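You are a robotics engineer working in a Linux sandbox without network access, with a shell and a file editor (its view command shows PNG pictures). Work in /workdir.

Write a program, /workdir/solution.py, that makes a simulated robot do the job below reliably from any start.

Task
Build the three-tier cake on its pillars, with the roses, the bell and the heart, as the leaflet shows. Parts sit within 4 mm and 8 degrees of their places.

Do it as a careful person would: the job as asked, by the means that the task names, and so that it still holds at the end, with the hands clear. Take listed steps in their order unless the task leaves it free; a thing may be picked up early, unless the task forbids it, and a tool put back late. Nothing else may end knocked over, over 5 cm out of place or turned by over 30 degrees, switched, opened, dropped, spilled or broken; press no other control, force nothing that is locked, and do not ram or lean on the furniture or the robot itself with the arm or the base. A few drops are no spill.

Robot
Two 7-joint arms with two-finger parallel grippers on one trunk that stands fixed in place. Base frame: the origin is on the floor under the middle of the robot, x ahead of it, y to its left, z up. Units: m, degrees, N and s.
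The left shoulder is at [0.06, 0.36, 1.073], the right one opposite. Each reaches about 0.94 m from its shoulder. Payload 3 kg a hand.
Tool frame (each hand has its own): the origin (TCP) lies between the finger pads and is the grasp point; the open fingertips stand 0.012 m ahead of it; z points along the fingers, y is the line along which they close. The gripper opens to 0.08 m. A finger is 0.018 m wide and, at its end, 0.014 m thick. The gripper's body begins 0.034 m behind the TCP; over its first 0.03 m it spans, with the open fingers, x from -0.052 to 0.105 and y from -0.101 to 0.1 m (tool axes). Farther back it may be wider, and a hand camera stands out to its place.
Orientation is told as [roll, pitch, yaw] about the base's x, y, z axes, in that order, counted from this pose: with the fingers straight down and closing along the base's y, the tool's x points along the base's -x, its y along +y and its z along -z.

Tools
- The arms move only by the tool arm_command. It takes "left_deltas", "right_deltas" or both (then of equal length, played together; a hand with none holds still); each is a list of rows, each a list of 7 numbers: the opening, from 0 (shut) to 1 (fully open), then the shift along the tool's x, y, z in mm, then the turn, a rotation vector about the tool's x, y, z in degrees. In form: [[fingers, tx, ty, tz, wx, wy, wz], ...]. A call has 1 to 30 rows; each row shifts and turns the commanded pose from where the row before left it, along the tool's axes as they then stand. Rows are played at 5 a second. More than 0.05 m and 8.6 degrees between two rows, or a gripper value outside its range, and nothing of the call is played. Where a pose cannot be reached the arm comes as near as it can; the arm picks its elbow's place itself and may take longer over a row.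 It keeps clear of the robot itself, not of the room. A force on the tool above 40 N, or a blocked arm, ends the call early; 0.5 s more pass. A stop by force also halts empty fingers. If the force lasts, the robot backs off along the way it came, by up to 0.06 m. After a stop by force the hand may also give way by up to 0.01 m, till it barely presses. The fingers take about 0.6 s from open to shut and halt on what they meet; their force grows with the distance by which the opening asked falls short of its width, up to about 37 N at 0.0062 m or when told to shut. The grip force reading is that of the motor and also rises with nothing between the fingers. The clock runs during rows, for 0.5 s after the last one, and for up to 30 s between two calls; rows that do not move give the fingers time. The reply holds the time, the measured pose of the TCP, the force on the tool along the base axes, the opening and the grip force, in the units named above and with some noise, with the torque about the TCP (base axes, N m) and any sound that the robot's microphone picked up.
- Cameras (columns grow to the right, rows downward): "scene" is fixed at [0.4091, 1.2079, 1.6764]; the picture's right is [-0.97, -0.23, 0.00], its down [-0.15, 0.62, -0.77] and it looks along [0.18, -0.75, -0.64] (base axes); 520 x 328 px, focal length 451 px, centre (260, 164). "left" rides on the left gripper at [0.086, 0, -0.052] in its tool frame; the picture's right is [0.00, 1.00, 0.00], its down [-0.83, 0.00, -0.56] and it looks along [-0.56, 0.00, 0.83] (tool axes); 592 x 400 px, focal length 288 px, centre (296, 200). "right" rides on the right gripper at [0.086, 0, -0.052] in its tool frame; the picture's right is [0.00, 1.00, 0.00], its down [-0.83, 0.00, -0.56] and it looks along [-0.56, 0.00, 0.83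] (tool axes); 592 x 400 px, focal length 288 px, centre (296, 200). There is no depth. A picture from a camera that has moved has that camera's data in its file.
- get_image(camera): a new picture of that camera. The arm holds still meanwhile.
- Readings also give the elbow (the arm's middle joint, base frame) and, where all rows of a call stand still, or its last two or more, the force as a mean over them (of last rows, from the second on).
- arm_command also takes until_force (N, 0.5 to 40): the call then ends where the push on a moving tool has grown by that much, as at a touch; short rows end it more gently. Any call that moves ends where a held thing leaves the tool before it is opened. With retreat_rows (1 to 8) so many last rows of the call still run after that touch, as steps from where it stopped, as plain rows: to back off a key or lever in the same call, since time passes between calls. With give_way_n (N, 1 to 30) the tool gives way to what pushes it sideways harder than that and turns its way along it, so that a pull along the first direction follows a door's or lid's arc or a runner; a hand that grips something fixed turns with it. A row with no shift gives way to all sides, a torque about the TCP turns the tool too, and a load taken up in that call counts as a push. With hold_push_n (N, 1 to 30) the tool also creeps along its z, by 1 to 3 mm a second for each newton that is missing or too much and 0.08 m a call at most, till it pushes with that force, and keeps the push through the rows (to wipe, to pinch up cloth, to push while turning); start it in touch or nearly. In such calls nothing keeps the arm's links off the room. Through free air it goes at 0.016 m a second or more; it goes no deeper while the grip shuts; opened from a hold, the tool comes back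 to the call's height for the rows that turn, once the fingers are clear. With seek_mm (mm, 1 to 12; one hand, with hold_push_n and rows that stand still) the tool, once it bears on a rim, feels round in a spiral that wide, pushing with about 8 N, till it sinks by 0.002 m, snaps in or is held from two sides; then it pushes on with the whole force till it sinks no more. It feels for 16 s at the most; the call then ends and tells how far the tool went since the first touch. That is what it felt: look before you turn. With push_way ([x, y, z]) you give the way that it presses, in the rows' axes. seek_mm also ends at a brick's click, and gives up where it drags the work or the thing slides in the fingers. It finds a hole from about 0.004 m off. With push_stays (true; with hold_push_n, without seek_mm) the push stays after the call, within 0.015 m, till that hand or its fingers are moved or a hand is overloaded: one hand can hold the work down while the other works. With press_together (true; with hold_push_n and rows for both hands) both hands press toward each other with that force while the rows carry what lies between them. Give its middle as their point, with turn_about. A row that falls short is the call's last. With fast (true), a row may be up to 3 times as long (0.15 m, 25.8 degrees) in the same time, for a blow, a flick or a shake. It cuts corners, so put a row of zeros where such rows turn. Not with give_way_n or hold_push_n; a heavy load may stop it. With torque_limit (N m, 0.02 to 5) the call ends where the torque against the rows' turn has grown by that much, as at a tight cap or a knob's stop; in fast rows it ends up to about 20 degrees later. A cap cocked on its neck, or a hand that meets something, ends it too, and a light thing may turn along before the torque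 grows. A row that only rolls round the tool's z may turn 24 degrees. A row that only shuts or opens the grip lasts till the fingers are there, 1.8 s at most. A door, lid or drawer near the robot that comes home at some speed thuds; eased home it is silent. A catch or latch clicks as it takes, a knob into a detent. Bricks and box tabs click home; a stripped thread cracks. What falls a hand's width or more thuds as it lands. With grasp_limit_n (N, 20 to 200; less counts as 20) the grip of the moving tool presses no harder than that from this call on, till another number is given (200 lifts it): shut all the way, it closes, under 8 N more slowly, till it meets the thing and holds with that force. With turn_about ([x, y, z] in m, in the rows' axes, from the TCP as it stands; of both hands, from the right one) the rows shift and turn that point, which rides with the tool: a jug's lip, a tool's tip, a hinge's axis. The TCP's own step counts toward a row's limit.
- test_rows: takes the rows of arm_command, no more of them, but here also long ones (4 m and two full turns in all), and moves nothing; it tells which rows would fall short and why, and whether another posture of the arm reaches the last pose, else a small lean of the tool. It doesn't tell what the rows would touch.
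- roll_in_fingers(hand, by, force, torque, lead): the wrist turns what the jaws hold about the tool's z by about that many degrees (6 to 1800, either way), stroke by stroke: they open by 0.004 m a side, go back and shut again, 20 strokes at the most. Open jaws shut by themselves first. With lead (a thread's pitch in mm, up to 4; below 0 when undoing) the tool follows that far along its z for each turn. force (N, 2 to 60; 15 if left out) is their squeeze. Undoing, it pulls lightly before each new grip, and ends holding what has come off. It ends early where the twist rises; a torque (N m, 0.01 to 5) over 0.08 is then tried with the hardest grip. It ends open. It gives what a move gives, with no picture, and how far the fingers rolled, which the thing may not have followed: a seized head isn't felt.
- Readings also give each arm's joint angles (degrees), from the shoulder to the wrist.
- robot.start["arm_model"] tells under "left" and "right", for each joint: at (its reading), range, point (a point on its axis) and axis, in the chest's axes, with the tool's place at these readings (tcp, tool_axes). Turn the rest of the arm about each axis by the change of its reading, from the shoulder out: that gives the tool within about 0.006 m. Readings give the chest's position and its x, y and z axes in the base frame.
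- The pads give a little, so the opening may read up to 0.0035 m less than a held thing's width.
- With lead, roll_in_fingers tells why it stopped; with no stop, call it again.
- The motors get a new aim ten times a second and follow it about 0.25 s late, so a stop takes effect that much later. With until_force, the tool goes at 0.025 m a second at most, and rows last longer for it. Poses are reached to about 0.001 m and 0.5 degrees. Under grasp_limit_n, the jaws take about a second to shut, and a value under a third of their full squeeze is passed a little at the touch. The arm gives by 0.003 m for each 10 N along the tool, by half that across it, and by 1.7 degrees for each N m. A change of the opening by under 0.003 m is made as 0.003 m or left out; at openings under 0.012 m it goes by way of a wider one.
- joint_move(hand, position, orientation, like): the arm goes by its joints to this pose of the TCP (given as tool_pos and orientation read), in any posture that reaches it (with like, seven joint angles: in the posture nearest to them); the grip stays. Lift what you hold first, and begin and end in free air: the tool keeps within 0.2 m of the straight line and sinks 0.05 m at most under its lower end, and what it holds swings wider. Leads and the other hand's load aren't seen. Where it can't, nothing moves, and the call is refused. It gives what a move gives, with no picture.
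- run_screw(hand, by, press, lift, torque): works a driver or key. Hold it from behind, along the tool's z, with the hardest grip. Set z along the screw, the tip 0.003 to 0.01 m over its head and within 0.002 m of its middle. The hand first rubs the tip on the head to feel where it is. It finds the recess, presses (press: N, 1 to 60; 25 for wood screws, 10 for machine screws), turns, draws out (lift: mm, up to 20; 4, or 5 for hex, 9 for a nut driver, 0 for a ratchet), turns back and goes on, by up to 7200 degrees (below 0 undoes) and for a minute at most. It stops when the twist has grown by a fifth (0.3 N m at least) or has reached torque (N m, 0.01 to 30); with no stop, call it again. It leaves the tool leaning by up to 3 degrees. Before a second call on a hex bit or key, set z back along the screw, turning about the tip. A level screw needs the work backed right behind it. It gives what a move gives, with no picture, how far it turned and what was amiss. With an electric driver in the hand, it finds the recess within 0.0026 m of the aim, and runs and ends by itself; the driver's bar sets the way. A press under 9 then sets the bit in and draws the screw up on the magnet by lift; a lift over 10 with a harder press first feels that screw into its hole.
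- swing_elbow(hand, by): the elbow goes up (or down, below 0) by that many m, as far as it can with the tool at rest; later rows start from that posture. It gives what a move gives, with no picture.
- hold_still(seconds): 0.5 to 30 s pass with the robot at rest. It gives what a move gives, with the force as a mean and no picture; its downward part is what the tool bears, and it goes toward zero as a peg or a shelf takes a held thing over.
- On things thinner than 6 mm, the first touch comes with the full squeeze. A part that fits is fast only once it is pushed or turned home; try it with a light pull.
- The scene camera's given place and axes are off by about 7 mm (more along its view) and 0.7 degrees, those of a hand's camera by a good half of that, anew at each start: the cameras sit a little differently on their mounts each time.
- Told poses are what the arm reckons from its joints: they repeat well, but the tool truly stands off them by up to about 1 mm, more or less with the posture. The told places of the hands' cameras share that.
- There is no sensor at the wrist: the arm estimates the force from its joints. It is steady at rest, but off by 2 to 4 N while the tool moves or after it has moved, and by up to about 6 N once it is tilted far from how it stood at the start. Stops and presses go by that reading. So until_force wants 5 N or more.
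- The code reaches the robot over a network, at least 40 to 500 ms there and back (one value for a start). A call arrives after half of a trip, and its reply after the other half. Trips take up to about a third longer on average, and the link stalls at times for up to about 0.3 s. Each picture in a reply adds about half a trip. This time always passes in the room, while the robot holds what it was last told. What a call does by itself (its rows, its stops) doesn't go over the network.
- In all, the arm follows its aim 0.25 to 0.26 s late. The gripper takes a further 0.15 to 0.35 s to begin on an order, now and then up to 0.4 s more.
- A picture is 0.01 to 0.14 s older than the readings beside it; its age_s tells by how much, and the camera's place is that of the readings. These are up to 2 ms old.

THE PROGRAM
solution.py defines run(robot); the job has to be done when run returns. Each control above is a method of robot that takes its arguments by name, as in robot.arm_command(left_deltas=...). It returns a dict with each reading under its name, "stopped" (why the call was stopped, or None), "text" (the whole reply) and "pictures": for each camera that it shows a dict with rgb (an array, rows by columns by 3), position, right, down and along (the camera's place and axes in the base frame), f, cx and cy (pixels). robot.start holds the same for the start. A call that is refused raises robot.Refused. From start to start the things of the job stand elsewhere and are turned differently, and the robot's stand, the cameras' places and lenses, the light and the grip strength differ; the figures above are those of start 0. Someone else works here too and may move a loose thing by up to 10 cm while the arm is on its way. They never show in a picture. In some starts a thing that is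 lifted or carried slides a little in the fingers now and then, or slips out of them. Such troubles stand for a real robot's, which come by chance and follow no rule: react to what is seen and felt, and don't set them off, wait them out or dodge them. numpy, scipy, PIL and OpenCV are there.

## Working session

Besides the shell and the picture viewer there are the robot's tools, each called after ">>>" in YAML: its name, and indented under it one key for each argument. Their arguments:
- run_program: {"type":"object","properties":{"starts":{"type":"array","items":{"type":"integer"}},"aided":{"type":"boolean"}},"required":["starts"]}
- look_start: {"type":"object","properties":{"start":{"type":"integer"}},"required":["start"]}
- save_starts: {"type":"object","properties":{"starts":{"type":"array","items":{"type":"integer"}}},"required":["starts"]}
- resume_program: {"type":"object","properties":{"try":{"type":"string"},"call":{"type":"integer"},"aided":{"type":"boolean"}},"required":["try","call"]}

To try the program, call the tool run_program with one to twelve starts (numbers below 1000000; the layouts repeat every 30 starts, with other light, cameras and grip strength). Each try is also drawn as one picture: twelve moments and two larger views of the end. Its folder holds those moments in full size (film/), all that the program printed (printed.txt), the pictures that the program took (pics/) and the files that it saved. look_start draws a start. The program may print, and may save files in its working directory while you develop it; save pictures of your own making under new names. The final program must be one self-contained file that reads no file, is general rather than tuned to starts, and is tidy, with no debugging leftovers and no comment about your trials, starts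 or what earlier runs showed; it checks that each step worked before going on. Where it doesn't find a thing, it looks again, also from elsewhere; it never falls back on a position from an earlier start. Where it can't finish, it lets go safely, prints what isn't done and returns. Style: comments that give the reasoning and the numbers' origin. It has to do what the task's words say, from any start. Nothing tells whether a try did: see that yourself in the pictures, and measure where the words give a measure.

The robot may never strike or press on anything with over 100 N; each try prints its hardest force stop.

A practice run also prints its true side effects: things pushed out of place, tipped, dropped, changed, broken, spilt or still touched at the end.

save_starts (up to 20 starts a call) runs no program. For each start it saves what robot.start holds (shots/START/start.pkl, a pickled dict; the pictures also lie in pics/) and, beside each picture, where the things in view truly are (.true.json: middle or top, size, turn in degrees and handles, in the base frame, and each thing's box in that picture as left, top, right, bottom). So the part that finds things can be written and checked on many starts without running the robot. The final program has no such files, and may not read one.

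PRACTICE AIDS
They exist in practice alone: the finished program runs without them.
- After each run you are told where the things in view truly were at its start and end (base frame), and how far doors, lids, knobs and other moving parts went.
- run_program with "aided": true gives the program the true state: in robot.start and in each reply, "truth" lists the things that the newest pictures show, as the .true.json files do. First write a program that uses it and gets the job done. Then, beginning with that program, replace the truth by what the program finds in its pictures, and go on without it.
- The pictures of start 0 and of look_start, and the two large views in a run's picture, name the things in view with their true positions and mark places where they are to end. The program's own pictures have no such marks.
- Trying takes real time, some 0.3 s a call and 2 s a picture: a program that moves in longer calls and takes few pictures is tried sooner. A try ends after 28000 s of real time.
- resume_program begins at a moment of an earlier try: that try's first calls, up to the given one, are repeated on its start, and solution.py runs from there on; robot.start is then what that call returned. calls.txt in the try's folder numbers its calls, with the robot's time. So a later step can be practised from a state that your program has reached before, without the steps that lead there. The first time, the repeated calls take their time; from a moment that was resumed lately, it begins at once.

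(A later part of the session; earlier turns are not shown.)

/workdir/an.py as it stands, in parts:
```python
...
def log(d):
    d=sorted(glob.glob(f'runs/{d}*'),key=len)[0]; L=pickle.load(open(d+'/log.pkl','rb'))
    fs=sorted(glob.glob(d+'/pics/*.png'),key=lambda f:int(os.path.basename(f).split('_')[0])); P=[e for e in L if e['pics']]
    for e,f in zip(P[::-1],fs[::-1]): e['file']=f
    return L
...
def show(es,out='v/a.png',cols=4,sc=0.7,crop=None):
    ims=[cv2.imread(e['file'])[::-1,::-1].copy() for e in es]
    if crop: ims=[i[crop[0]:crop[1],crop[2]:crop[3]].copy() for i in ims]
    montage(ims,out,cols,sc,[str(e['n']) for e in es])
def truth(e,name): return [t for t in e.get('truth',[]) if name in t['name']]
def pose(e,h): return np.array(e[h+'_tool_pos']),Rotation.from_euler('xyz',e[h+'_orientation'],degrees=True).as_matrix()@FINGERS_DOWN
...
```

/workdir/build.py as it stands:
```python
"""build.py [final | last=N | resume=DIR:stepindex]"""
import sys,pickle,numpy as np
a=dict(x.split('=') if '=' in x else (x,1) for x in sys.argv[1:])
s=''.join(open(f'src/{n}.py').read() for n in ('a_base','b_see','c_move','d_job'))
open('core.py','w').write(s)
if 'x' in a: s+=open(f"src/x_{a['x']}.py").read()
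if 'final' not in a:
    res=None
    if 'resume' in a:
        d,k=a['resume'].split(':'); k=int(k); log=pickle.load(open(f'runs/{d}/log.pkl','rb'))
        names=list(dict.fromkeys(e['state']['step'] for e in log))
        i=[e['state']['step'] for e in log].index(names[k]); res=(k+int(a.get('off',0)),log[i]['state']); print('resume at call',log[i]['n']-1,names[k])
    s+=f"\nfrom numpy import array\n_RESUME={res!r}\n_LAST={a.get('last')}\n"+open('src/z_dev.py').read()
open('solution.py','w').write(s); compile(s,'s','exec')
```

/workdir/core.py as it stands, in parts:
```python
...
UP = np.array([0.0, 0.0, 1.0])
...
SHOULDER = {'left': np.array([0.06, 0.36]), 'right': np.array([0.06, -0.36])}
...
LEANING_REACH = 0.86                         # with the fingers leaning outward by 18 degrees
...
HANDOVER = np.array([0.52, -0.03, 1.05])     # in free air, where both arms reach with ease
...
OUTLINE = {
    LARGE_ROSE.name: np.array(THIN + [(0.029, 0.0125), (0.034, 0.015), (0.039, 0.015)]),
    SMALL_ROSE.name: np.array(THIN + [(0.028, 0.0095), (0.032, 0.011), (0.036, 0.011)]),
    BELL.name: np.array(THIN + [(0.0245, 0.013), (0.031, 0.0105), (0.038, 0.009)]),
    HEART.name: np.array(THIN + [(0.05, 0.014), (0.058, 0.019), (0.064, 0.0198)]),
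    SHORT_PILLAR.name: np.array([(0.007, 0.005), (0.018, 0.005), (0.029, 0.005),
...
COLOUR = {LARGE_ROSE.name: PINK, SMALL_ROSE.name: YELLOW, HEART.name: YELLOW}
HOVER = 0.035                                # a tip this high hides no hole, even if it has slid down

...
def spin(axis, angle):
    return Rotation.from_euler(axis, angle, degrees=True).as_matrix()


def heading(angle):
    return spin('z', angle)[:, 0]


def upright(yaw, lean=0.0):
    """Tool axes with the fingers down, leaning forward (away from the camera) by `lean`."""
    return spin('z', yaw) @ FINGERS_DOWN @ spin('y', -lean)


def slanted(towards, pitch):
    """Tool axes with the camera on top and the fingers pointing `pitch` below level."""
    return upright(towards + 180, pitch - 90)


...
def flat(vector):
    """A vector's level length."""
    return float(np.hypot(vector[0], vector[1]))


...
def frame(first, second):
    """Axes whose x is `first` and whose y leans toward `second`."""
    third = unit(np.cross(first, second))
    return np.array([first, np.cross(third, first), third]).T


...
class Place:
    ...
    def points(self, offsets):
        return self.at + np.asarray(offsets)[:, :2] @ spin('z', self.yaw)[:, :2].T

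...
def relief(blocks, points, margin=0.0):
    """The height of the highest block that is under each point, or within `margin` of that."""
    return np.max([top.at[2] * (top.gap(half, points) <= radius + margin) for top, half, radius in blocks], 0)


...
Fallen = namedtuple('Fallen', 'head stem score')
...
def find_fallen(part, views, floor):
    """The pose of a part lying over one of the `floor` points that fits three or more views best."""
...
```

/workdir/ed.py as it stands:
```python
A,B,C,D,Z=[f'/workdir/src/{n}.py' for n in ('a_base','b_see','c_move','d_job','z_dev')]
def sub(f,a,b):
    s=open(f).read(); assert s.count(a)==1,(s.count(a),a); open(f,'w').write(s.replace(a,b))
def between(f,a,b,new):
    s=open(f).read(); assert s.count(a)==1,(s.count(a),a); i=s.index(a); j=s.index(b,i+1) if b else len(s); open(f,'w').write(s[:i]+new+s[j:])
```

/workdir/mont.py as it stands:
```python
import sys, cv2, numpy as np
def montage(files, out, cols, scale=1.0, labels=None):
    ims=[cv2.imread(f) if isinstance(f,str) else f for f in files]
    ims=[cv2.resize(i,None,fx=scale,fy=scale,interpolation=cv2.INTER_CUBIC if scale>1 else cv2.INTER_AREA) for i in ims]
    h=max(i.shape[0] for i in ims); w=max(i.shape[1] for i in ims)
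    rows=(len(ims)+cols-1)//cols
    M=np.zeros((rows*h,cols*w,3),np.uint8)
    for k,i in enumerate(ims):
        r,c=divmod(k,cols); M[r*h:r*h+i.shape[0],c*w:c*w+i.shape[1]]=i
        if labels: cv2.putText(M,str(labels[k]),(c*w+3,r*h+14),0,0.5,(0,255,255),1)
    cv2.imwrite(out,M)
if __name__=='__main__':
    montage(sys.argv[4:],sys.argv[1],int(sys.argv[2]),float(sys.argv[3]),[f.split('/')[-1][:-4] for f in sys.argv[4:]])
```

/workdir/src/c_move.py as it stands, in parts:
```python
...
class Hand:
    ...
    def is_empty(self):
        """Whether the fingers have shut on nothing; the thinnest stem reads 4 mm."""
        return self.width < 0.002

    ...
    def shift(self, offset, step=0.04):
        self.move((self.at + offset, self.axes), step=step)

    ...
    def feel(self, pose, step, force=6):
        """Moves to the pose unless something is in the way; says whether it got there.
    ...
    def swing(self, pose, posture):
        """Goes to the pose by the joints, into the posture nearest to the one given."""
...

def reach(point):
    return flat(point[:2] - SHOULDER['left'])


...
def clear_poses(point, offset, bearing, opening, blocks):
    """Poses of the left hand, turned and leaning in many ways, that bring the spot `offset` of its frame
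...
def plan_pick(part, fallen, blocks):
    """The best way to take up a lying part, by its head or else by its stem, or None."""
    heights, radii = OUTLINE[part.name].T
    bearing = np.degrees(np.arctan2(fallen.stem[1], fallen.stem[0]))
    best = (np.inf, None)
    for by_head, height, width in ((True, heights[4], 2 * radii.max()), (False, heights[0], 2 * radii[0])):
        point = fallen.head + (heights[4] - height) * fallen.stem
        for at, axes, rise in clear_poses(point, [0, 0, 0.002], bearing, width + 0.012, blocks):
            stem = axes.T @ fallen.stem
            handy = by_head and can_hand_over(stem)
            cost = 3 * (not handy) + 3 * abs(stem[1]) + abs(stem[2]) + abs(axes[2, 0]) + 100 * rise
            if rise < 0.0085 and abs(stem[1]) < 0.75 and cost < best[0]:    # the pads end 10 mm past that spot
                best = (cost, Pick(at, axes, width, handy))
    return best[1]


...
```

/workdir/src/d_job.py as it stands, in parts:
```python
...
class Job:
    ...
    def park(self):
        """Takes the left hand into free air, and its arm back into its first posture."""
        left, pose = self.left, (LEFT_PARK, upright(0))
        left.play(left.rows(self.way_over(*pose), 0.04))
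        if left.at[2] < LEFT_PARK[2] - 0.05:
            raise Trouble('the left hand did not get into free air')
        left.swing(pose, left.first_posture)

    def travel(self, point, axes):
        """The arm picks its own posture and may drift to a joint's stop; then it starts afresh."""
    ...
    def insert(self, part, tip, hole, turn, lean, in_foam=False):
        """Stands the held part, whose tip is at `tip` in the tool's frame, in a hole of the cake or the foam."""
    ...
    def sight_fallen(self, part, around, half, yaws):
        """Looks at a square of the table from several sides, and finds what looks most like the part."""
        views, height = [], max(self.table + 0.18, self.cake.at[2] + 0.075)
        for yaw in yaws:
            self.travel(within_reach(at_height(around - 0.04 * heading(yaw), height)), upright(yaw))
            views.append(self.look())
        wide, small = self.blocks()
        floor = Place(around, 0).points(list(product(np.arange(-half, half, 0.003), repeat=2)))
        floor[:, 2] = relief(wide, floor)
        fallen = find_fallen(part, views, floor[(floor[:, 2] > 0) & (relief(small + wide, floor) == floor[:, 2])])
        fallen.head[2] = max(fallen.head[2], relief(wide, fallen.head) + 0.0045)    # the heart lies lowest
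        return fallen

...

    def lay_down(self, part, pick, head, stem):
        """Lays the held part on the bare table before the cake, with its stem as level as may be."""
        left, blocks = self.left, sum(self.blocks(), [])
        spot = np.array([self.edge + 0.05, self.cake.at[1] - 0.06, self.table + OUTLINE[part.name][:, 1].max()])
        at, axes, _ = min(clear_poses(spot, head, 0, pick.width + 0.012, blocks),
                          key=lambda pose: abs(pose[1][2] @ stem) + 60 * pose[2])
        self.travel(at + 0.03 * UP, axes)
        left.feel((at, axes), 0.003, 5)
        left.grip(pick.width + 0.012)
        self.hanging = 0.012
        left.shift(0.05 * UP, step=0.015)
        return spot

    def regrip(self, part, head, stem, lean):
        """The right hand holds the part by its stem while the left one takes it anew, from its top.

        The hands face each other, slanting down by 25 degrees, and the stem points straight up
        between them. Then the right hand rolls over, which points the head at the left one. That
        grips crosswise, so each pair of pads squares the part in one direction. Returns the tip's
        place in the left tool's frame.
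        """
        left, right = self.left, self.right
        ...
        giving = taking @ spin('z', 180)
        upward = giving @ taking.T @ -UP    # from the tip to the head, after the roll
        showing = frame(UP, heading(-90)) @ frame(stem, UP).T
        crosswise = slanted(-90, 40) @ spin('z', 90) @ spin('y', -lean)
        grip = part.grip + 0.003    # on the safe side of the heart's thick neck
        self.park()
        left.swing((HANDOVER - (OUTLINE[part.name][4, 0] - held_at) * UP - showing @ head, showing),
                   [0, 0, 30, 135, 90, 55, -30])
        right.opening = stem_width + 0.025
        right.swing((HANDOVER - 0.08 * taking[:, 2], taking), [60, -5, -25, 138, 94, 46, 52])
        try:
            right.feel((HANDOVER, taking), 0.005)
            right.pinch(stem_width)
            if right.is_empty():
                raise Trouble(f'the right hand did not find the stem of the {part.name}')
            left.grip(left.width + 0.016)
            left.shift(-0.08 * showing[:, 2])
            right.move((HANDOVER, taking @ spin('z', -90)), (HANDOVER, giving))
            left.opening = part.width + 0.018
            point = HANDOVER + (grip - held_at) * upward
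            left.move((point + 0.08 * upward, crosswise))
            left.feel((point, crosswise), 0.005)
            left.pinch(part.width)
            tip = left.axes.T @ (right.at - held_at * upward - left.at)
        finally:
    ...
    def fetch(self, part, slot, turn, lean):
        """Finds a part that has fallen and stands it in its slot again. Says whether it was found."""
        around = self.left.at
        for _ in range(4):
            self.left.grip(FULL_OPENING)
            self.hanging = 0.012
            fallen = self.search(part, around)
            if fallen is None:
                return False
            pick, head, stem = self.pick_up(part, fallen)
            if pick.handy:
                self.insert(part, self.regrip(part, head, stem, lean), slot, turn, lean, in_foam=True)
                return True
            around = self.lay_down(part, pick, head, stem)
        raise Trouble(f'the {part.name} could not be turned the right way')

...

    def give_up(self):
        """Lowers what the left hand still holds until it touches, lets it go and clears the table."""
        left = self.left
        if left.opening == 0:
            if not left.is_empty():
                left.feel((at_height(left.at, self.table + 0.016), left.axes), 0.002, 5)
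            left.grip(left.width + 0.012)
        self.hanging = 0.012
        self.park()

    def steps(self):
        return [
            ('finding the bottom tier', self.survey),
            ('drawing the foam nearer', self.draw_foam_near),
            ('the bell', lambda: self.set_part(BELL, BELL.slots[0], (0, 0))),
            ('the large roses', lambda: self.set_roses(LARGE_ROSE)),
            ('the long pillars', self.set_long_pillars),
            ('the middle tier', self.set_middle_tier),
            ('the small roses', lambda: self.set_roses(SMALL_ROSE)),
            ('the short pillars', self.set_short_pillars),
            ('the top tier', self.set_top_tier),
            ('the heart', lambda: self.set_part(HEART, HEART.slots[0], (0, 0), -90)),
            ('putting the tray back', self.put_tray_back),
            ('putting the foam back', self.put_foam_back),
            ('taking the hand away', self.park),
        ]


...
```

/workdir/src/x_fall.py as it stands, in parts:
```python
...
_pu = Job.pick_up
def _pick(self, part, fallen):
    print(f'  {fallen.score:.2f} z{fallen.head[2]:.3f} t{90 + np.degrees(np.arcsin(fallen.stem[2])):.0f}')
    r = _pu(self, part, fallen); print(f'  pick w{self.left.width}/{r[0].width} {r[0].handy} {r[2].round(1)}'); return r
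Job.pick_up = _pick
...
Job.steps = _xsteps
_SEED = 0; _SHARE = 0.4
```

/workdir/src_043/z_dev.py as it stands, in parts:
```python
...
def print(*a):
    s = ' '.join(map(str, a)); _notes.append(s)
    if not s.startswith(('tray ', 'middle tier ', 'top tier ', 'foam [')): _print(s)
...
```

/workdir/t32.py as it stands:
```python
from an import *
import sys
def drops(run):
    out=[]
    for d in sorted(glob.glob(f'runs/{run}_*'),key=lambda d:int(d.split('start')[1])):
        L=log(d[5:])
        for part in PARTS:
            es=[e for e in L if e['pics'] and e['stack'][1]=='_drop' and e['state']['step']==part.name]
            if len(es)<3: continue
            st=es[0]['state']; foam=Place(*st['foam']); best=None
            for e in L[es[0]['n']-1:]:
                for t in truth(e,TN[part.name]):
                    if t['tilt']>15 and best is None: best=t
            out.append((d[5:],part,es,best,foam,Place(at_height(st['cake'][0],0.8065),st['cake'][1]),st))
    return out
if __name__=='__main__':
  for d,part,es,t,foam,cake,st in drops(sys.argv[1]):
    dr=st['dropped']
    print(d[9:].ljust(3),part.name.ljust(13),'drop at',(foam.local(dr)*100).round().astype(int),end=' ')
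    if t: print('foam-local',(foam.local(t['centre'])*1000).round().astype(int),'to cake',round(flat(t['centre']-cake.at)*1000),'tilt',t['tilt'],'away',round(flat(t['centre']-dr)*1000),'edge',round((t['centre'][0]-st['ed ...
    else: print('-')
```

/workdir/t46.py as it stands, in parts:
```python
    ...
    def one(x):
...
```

View /workdir/v/a.png

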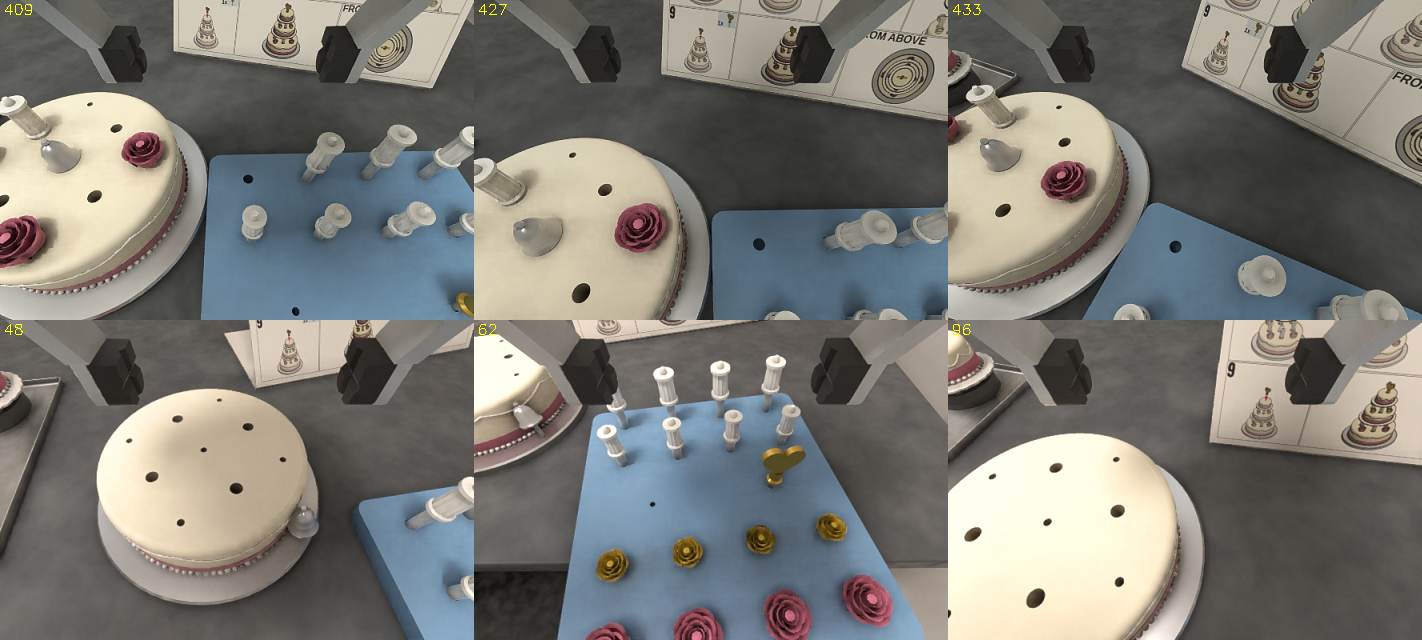

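```bash
cd /workdir && cat > t52.py <<'E'
from an import *
L=log('046_start1')
for e in L:
    if 'regrip' in e['stack'] or 'give_up' in e['stack']:
        print(e['n'],e['call'],e['stack'][:2],np.round(e['left_tool_pos'],3),np.round(e['left_orientation']),np.round(e['left_joint angles']),e['kw'].get('orientation') and np.round(e['kw']['orientation']),e['stopped'])
        if e['n']>400: break
L=log('046_start3'); k=0
for e in L:
    if 'pick_up' in e['stack'] and e['loc']['part']=='long pillar' and e['stack'][0] in('feel','grip','pinch','shift'):
        t=[t for g in L[e['n']-12:e['n']] for t in truth(g,'long pillar') if t['tilt']>20]
        print(e['n'],e['stack'][:2],np.round(e['left_tool_pos'],4),np.round(e['left_orientation']),e['left_width'],np.round(e['left_force']),(e['stopped'] or '')[:40],t and (t[-1]['centre'],t[-1]['yaw']))
E
python3 t52.py | cut -c1-200
```

```text
267 arm_command ['park', 'give_up'] [0.788 0.098 1.081] [ 0.  0. 85.] [ 25.  56. -16.  31.  13.  94. 102.] None None
268 joint_move ['swing', 'park'] [0.48 0.3  1.1 ] [0. 0. 0.] [  7. -23.   1. 138.   0.  65.   8.] [0. 0. 0.] None
372 arm_command ['park', 'regrip'] [0.48  0.298 1.1  ] [0. 0. 0.] [ 15. -23.  -6. 138.  -3.  65.  11.] None None
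373 joint_move ['swing', 'park'] [0.481 0.3   1.1  ] [0. 0. 0.] [  7. -23.   1. 138.   0.  65.   8.] [0. 0. 0.] None
375 arm_command ['move', 'shift'] [0.45 0.3  1.13] [0. 0. 0.] [  8. -29.   1. 139.   0.  70.   9.] None None
377 arm_command ['move', 'shift'] [0.421 0.3   1.16 ] [-0.  0. -0.] [  8. -35.   1. 139.   1.  76.   8.] None None
379 arm_command ['move', 'shift'] [0.39  0.301 1.19 ] [-0.  0. -0.] [  8. -41.   1. 138.   1.  82.   9.] None None
380 arm_command ['feel', 'give_up'] [0.391 0.3   1.13 ] [-0.  0. -0.] [  8. -41.   2. 147.   1.  74.   9.] None None
381 arm_command ['feel', 'give_up'] [0.39 0.3  1.07] [-0.  0. -0.] [  8. -39.   2. 155.   1.  64.   9.] None None
382 arm_command ['feel', 'give_up'] [0.39  0.301 1.01 ] [-0.  0. -0.] [  8. -34.   2. 161.   2.  53.   9.] None None
383 arm_command ['feel', 'give_up'] [0.39  0.301 0.95 ] [-0.  0. -0.] [  8. -26.   2. 166.   2.  41.   8.] None None
384 arm_command ['feel', 'give_up'] [0.39  0.301 0.89 ] [-0.  0. -0.] [  8. -15.   2. 168.   2.  28.   8.] None None
385 arm_command ['feel', 'give_up'] [0.39 0.3  0.83] [-0.  0. -0.] [  8.  -1.   3. 167.   1.  14.   9.] None None
386 arm_command ['feel', 'give_up'] [0.39  0.301 0.77 ] [-0.  0. -0.] [  9.  14.   1. 165.  -1.   1.  10.] None None
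387 arm_command ['feel', 'give_up'] [0.39  0.301 0.756] [-0.  0. -0.] [  9.  18.   1. 164.  -1.  -2.  10.] None None
388 arm_command ['grip', 'give_up'] [0.39  0.301 0.756] [-0.  0.  0.] [  9.  18.   1. 164.  -1.  -2.  11.] None None
389 arm_command ['park', 'give_up'] [0.48  0.299 1.101] [ 0.  0. -0.] [  7. -23.   2. 138.   0.  65.   8.] None None
390 joint_move ['swing', 'park'] [0.48 0.3  1.1 ] [ 0.  0. -0.] [  6. -23.   2. 138.   0.  65.   8.] [0. 0. 0.] None
519 arm_command ['park', 'give_up'] [0.784 0.085 1.078] [-0. -0. 85.] [ 20.  54.   3.  34.  -2.  92. 106.] None None
335 ['feel', 'pick_up'] [0.7708 0.0618 0.7746] [ -0.   0. -34.] 0.0238 [-1. -2.  1.]  ([0.563, 0.153, 0.78], 2.0)
336 ['grip', 'pinch'] [0.7708 0.0618 0.7746] [ -0.   0. -34.] 0.0087 [-1. -2.  1.]  ([0.562, 0.155, 0.762], 65.0)
359 ['feel', 'pick_up'] [0.5441 0.1269 0.7695] [-0.  0. 74.] 0.032 [ 0. -1.  2.] stopped in row 7 (left hand): the force  ([0.55, 0.148, 0.75], 164.0)
360 ['feel', 'pick_up'] [0.5432 0.1269 0.7685] [-0.  0. 74.] 0.0319 [-0. -1.  2.] stopped in row 3 (left hand): the force  ([0.55, 0.148, 0.75], 164.0)
361 ['grip', 'pinch'] [0.5433 0.1271 0.7716] [-0.  0. 74.] 0.0 [-2. -3. 11.]  ([0.55, 0.148, 0.75], 164.0)
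380 ['feel', 'pick_up'] [0.5439 0.1288 0.7692] [-0.  0. 74.] 0.0315 [-1.  0.  2.] stopped in row 7 (left hand): the force  ([0.563, 0.144, 0.75], 163.0)
381 ['feel', 'pick_up'] [0.5439 0.1288 0.7688] [-0.  0. 74.] 0.0315 [-1.  0.  3.] stopped in row 3 (left hand): the force  ([0.563, 0.144, 0.75], 163.0)
382 ['grip', 'pinch'] [0.5436 0.1286 0.7717] [-0. -0. 74.] 0.0 [-3.  1.  9.]  ([0.563, 0.144, 0.75], 163.0)
402 ['feel', 'pick_up'] [0.5563 0.1259 0.7716] [ 0. -0. 73.] 0.032 [-1. -1.  3.] stopped in row 7 (left hand): the force  ([0.535, 0.153, 0.75], -17.0)
403 ['feel', 'pick_up'] [0.5565 0.1254 0.7706] [ 0.  0. 73.] 0.032 [ 0. -2.  2.] stopped in row 2 (left hand): the force  ([0.535, 0.153, 0.75], -17.0)
404 ['grip', 'pinch'] [0.5568 0.1259 0.7722] [-0.  0. 73.] 0.0 [ 1. -0.  5.]  ([0.535, 0.153, 0.75], -17.0)
423 ['feel', 'pick_up'] [0.5293 0.135  0.754 ] [  -0.   -0. -108.] 0.032 [-1. -2. -0.]  ([0.46, 0.301, 1.096], 88.0)
424 ['grip', 'pinch'] [0.5287 0.1346 0.7541] [   0.    0. -108.] 0.0187 [-0. -2. -1.]  ([0.461, 0.3, 1.095], 89.0)
```

```bash
cd /workdir && cat > t53.py <<'E'
from an import *
L=log('046_start3')
for e in L:
    if 350<e['n']<385:
        t=[t for t in truth(e,'long pillar') if t['tilt']>20]
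        print(e['n'],e['stack'][:2],np.round(e.get('left_tool_pos',0),4),np.round(e.get('left_orientation',0)),e.get('left_width'),t and (t[-1]['centre'],t[-1]['yaw']))
es=[e for e in L if e['pics'] and 348<e['n']<368]
show(es[:6],cols=3,sc=0.7)
print([e['text'] for e in L if e['n']==360][0][:400])
E
python3 t53.py | cut -c1-200 | sed -n '5,16p;35,45p'
```

```text
355 ['move', 'travel'] [0.5405 0.0887 0.9198] [ 0. -0. 85.] 0.0797 ([0.55, 0.147, 0.75], 165.0)
356 ['look', 'sight_fallen'] 0 0 None ([0.55, 0.147, 0.75], 165.0)
357 ['move', 'travel'] [0.5444 0.1282 0.799 ] [ 0.  0. 73.] 0.038 ([0.55, 0.147, 0.75], 165.0)
358 ['move', 'settle'] [0.5437 0.128  0.7836] [ 0.  0. 74.] 0.032 ([0.55, 0.147, 0.75], 165.0)
359 ['feel', 'pick_up'] [0.5441 0.1269 0.7695] [-0.  0. 74.] 0.032 ([0.55, 0.147, 0.75], 165.0)
360 ['feel', 'pick_up'] [0.5432 0.1269 0.7685] [-0.  0. 74.] 0.0319 ([0.55, 0.147, 0.75], 165.0)
361 ['grip', 'pinch'] [0.5433 0.1271 0.7716] [-0.  0. 74.] 0.0 ([0.55, 0.147, 0.75], 164.0)
362 ['move', 'shift'] [0.5425 0.1271 0.8287] [ 0.  0. 74.] 0.0 ([0.55, 0.148, 0.75], 164.0)
363 ['grip', 'fetch'] [0.5426 0.1274 0.8286] [ 0.  0. 74.] 0.0796 ([0.55, 0.148, 0.75], 164.0)
364 ['move', 'travel'] [0.5027 0.1268 0.9194] [ 0. -0. -0.] 0.0796 ([0.55, 0.148, 0.75], 164.0)
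365 ['look', 'sight_fallen'] 0 0 None ([0.55, 0.148, 0.75], 164.0)
366 ['move', 'travel'] [0.5197 0.0943 0.9205] [ 0. -0. 56.] 0.0796 ([0.55, 0.148, 0.75], 164.0)
clock: 663.9
left_tool_pos: [0.5432, 0.1269, 0.7685]
left_orientation: [-0.1, 0.2, 73.7]
left_force: [-0.3, -0.8, 1.7]
left_wrist_torque: [0.12, 0.08, 0.11]
left_width: 0.0319
left_grasp_force: 0.0
left_joint angles: [79.0, 47.7, -49.6, 123.1, 62.1, 39.7, 59.0]
left_elbow: [0.173, 0.107, 1.2462]
right_tool_pos: [0.3497, -0.45, 1.0998]
right_orientation: [0.1, 0.2, 0.1]
```

View /workdir/v/a.png

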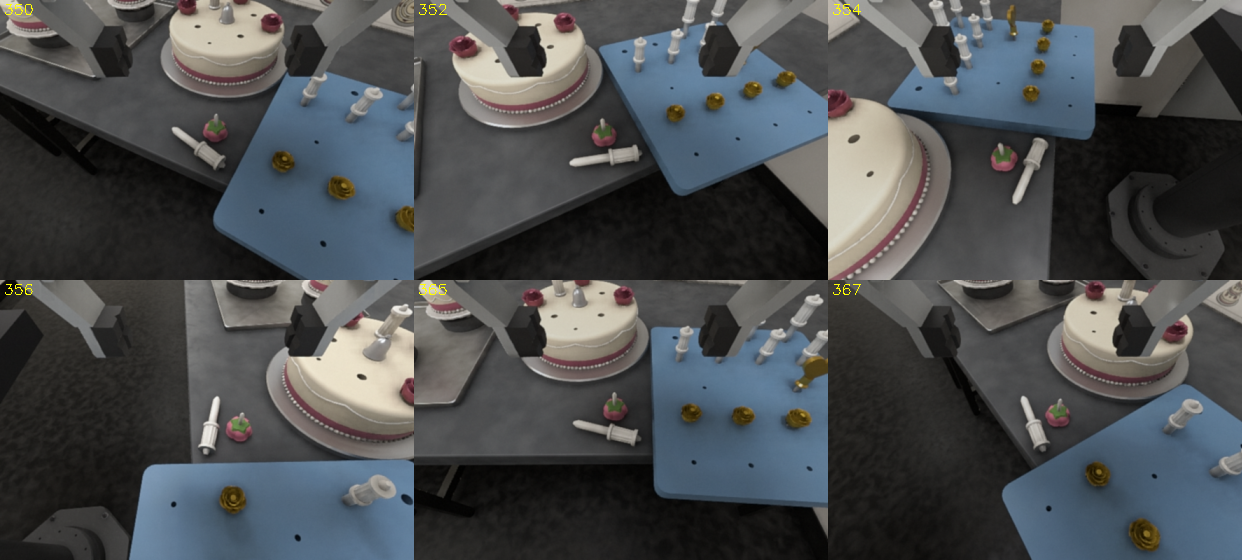

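```bash
cd /workdir && cat > t54.py <<'E'
from an import *
for s in (0,3,7):
    L=log(f'046_start{s}')
    for e in L:
        if 'regrip' in e['stack'] and e['call']=='joint_move' and e['kw']['hand']=='left' and abs(e['kw']['position'][1])<0.2:
            print(s,e['n'],e['loc']['part'],np.round(e['left_tool_pos'],3),np.round(e['left_orientation']),np.round(e['left_joint angles']))
E
python3 t54.py; sed -n 1,40p kin.py; grep -n "refused\|Refused" runs/046_start1/calls.txt | head -5 | cut -c1-400; sed -n 374,375p runs/046_start1/calls.txt | cut -c1-400
```

```text
0 68 bell [ 0.521 -0.027  1.028] [  0. -67. -90.] [-49.  57.  88. 135.  24.   8. -94.]
0 290 large rose [ 0.521 -0.028  1.023] [ -3. -82. -87.] [-50.  82.  86. 137.   9.   4. -96.]
3 69 bell [ 0.52  -0.028  1.028] [ -0. -60. -90.] [-48.  47.  87. 134.  28.  12. -93.]
3 428 long pillar [ 0.52  -0.028  1.018] [-176.   89.  -86.] [-43.  44.  74. 128.  89.  43.  27.]
3 628 small rose [ 0.521 -0.029  1.025] [-179.  -74.   89.] [  43.   23.  -21.  130.  122.  100. -150.]
3 912 heart [ 0.519 -0.02   1.   ] [-44. -69. -44.] [-50.  71.  86. 137.  24.   5. -90.]
7 117 bell [ 0.519 -0.028  1.026] [ 0. 76. 90.] [ -1.  11.  29. 129.  99.  58.  41.]
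7 181 bell [ 0.52  -0.026  1.027] [ 4. 83. 94.] [-34.  23.  63. 129.  95.  52.  36.]
7 467 long pillar [ 0.52  -0.021  1.018] [ 1. 81. 91.] [-35.  24.  64. 129.  93.  50.  36.]
import numpy as np,pickle
from scipy.spatial.transform import Rotation as Rot
from scipy.optimize import least_squares
from lib0 import ori,axes
M=pickle.load(open('shots/0/start.pkl','rb'))['arm_model']
CH=np.array([0,0,1.073])
def fk(n,q,pts=False):
    m=M[n]; R=np.eye(3); t=np.zeros(3); P=[]
    for a,p,qi,q0 in zip(m['axis'],m['point'],q,m['at']):
        a=np.array(a);p=np.array(p); P.append(R@p+t+CH)
        Q=Rot.from_rotvec(a/np.linalg.norm(a)*(qi-q0),degrees=True).as_matrix()
        t=t+R@(p-Q@p); R=R@Q
    A=np.array(m['tool_axes']).T
    if pts: return P
    return R@m['tcp']+t+CH,R@A
def ik(n,p,R,q0,w=1e-4,center=0):
    lo,hi=np.array(M[n]['range']).T
    def f(q):
        a,B=fk(n,q); return np.r_[(a-p)*10,Rot.from_matrix(B.T@R).as_rotvec(),w*(q-q0)/57,center*((q-(lo+hi)/2)/((hi-lo)/2))**4]
    r=least_squares(f,np.clip(q0,lo+1,hi-1),bounds=(lo,hi)); return r.x,np.linalg.norm(r.fun[:6])
def sols(n,p,R,k=25):
    lo,hi=np.array(M[n]['range']).T; out=[]; rng=np.random.default_rng(0)
    for i in range(k):
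        q,e=ik(n,np.array(p),R,lo+(hi-lo)*rng.uniform(0.15,0.85,7),0,0.01)
        if e<3e-3 and not any(np.abs(q-o).max()<12 for o in out): out.append(q)
    for q in sorted(out,key=lambda q:-min((q-lo).min(),(hi-q).min())):
        P=fk(n,q,True); print('   ',q.round().astype(int).tolist(),'margin',round(min((q-lo).min(),(hi-q).min())),'elbow',P[3].round(2),'wrist',P[4].round(2))
if __name__=='__main__':
    for s in (1,-1):
        for name,p,z,x in [('pinch',[0.52,0.55,0.776],[1,0,0],[0,s,0]),('mid',[0.65,0.2,0.87],[1,0,0],[0,s,0]),('top',[0.73,0.255,0.95],[0,-1,0],[s,0,0])]:
            print(name,s); sols('left',p,axes(z,x),14)
374 651.2 s arm_command
375 652.2 s arm_command
```

```bash
cd /workdir && cp -r src src_046 && cat > e47.py <<'E'
from ed import *
sub(C,'''def reach(point):
    return flat(point[:2] - SHOULDER['left'])
''','''def reach(points):
    return np.linalg.norm(points[..., :2] - SHOULDER['left'], axis=-1)
''')
sub(C,'''            cost = 3 * (not handy) + 3 * abs(stem[1]) + abs(stem[2]) + abs(axes[2, 0]) + 100 * rise
''','''            # The more crosswise the stem lies in the hand, the nearer to level it can be laid down.
            cost = 3 * (not handy) + 0.5 * (not by_head) + 3 * abs(stem[1]) + 3 * stem[2] ** 2 \\
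                + axes[2, 0] ** 2 + 100 * rise
''')
sub(D,'''        fallen = find_fallen(part, views, floor[(floor[:, 2] > 0) & (relief(small + wide, floor) == floor[:, 2])])
''','''        # Beyond the hand's reach stands the leaflet, whose drawings look like the parts.
        free = (floor[:, 2] > 0) & (relief(small + wide, floor) == floor[:, 2]) & (reach(floor) < LEANING_REACH)
        if not free.any():
            return Fallen(around, UP, 0)
        fallen = find_fallen(part, views, floor[free])
''')
sub(D,'''        spot = np.array([self.edge + 0.05, self.cake.at[1] - 0.06, self.table + OUTLINE[part.name][:, 1].max()])
        at, axes, _ = min(clear_poses(spot, head, 0, pick.width + 0.012, blocks),
                          key=lambda pose: abs(pose[1][2] @ stem) + 60 * pose[2])
''','''        spot = self.bare_spot() + UP * OUTLINE[part.name][:, 1].max()
        at, axes, _ = min(clear_poses(spot, head, 0, pick.width + 0.012, blocks),
                          key=lambda pose: abs(pose[1][2] @ stem) + 60 * pose[2])
''')
sub(D,'''    def lay_down(self, part, pick, head, stem):
        """Lays the held part on the bare table before the cake, with its stem as level as may be."""
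''','''    def bare_spot(self):
        """A place on the table before the cake, which neither the foam nor the tray ever covers."""
        return np.array([self.edge + 0.05, self.cake.at[1] - 0.06, self.table])

    def lay_down(self, part, pick, head, stem):
        """Lays the held part on the bare table, with its stem as level as may be."""
''')
between(D,'''    def regrip(self, part, head, stem, lean):''','''        right.opening = stem_width + 0.025''','''    def hold_out(self, part, head, stem):
        """Offers the held part's stem, pointing straight up, to the right hand; says if the arm can."""
        axes = frame(UP, heading(-90)) @ frame(stem, UP).T
        self.park()
        try:
            self.left.swing((HANDOVER - UP * (OUTLINE[part.name][4, 0] - part.depth + STEM_GRIP) - axes @ head, axes),
                            [0, 0, 30, 135, 90, 55, -30])
        except Trouble:
            return False
        return True

    def regrip(self, part, lean):
        """The right hand holds the part by its stem while the left one takes it anew, from its top.

        The right hand slants down by 25 degrees. It rolls over, which points the head at the left
        one. That grips crosswise, so each pair of pads squares the part in one direction. Returns
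        the tip's place in the left tool's frame.
        """
        left, right = self.left, self.right
        held_at = part.depth - STEM_GRIP
        stem_width = 2 * OUTLINE[part.name][0, 1]
        taking = slanted(90, 25)
        giving = taking @ spin('z', 180)
        upward = giving @ taking.T @ -UP    # from the tip to the head, after the roll
        crosswise = slanted(-90, 40) @ spin('z', 90) @ spin('y', -lean)
        grip = part.grip + 0.003    # on the safe side of the heart's thick neck
''')
sub(D,'left.shift(-0.08 * showing[:, 2])','left.shift(-0.08 * left.axes[:, 2])')
sub(D,'''            if pick.handy:
                self.insert(part, self.regrip(part, head, stem, lean), slot''','''            if pick.handy and self.hold_out(part, head, stem):
                self.insert(part, self.regrip(part, lean), slot''')
sub(A,'''HOVER = 0.035 ''','''STEM_GRIP = 0.015                            # the right TCP from a head; its fingertips reach 13 mm further
HOVER = 0.035 ''')
between(D,'    def give_up(self):','    def steps','''    def give_up(self):
        """Lowers what the left hand still holds onto the bare table, lets it go and clears the table."""
        left = self.left
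        if left.opening == 0:
            if not left.is_empty() and self.hanging > 0.012:
                self.travel(self.bare_spot() + UP * (self.hanging + 0.01), upright(0))
                left.feel((self.bare_spot() + 0.016 * UP, left.axes), 0.002, 5)
            left.grip(left.width + 0.012)
        self.hanging = 0.012
        self.park()

''')
E
python3 e47.py && python3 build.py x=fall && cat t46.py | head -50
```

```text
from t32 import *
import time
def blocks_of(st,taken,middle=False):
    foam=Place(*st['foam']); cake=Place(*st['cake']); t=st['table']
    B=[Block(Place([st['edge']+1,0,t],0),(1,1),0),Block(foam,FOAM_HALF,0),Block(Place(at_height(cake.at,t+BOARD_HEIGHT),0),0,BOARD_RADIUS),Block(Place(at_height(cake.at,t+BOTTOM_HEIGHT),0),0,BOTTOM_RADIUS)]
    if middle: B+=[Block(cake.raised(-0.0425),0,0.078),Block(cake,0,0.062)]
    P=[Block(Place(foam(*s,p.top-FOAM_DEPTH),foam.yaw),(0,0.017*(p is HEART)),p.width/2) for p in PARTS for s in p.slots if s not in taken]
    return B,P
if __name__=='__main__':
    Dr=drops('040'); order=[BELL,LARGE_ROSE,LONG_PILLAR,SMALL_ROSE,SHORT_PILLAR,HEART]
    from multiprocessing import Pool
    def one(x):
        d,part,es,t,foam,cake,st=x
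        taken=[tuple(x[2][0]['loc']['slot']) for x in Dr if x[0]==d and order.index(x[1])<=order.index(part)]
        taken+=[s for p in order[:order.index(part)] for s in p.slots]
        B,P=blocks_of(st,taken); views=[view(e) for e in es]
        g=np.arange(-0.15,0.15,0.003); F=np.stack(np.broadcast_arrays(st['dropped'][0]+g[:,None],st['dropped'][1]+g,0.0),-1).reshape(-1,3); F[:,2]=relief(B,F)
        F=F[(F[:,2]>0)&(relief(B+P,F)==F[:,2])]
        t0=time.time(); f=find_fallen(part,views,F); t1=time.time()
        pose=next(plan_pick(f,2*OUTLINE[part.name][:,1].max()+0.012,B+P),None)
        o=f"{d[9:]:3} {part.name:13} sc {f.score:.2f} tilt {90+np.degrees(np.arcsin(f.stem[2])):.0f} z {f.head[2]:.3f} t {t1-t0:.0f} {time.time()-t1:.0f} "
        if pose:
            s=pose[1].T@f.stem; o+=f"yaw {yaw_of(pose[1]):.0f} lean {np.degrees(np.arcsin(-pose[1][2,0])):.0f} ahead {np.linalg.norm(pose[0]-f.head)*1000:.0f} stem {s.round(2)} {can_hand_over(s)}"
        return o if f.score>0.38 else None
    for x in sorted(Dr,key=lambda x:(order.index(x[1]),int(x[0][9:]))):
        o=one(x)
        if o: print(o)
```

```bash
cd /workdir && sed -i 's/^_SEED = 0; _SHARE = 0.4/_SEED = 1; _SHARE = 0.3/' src/x_fall.py && python3 - <<'E'
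from ed import *
X='/workdir/src/x_fall.py'
sub(X,'''    print(f'  {fallen.score:.2f} z{fallen.head[2]:.3f} t{90 + np.degrees(np.arcsin(fallen.stem[2])):.0f}')
    r = _pu(self, part, fallen); print(f'  pick w{self.left.width}/{r[0].width} {r[0].handy} {r[2].round(1)}'); return r''','''    r = _pu(self, part, fallen); _notes.append(f'  pick w{self.left.width}/{r[0].width} {r[0].handy} {r[2].round(1)}'); return r''')
E
python3 build.py x=fall
```

```text
(no output)
```

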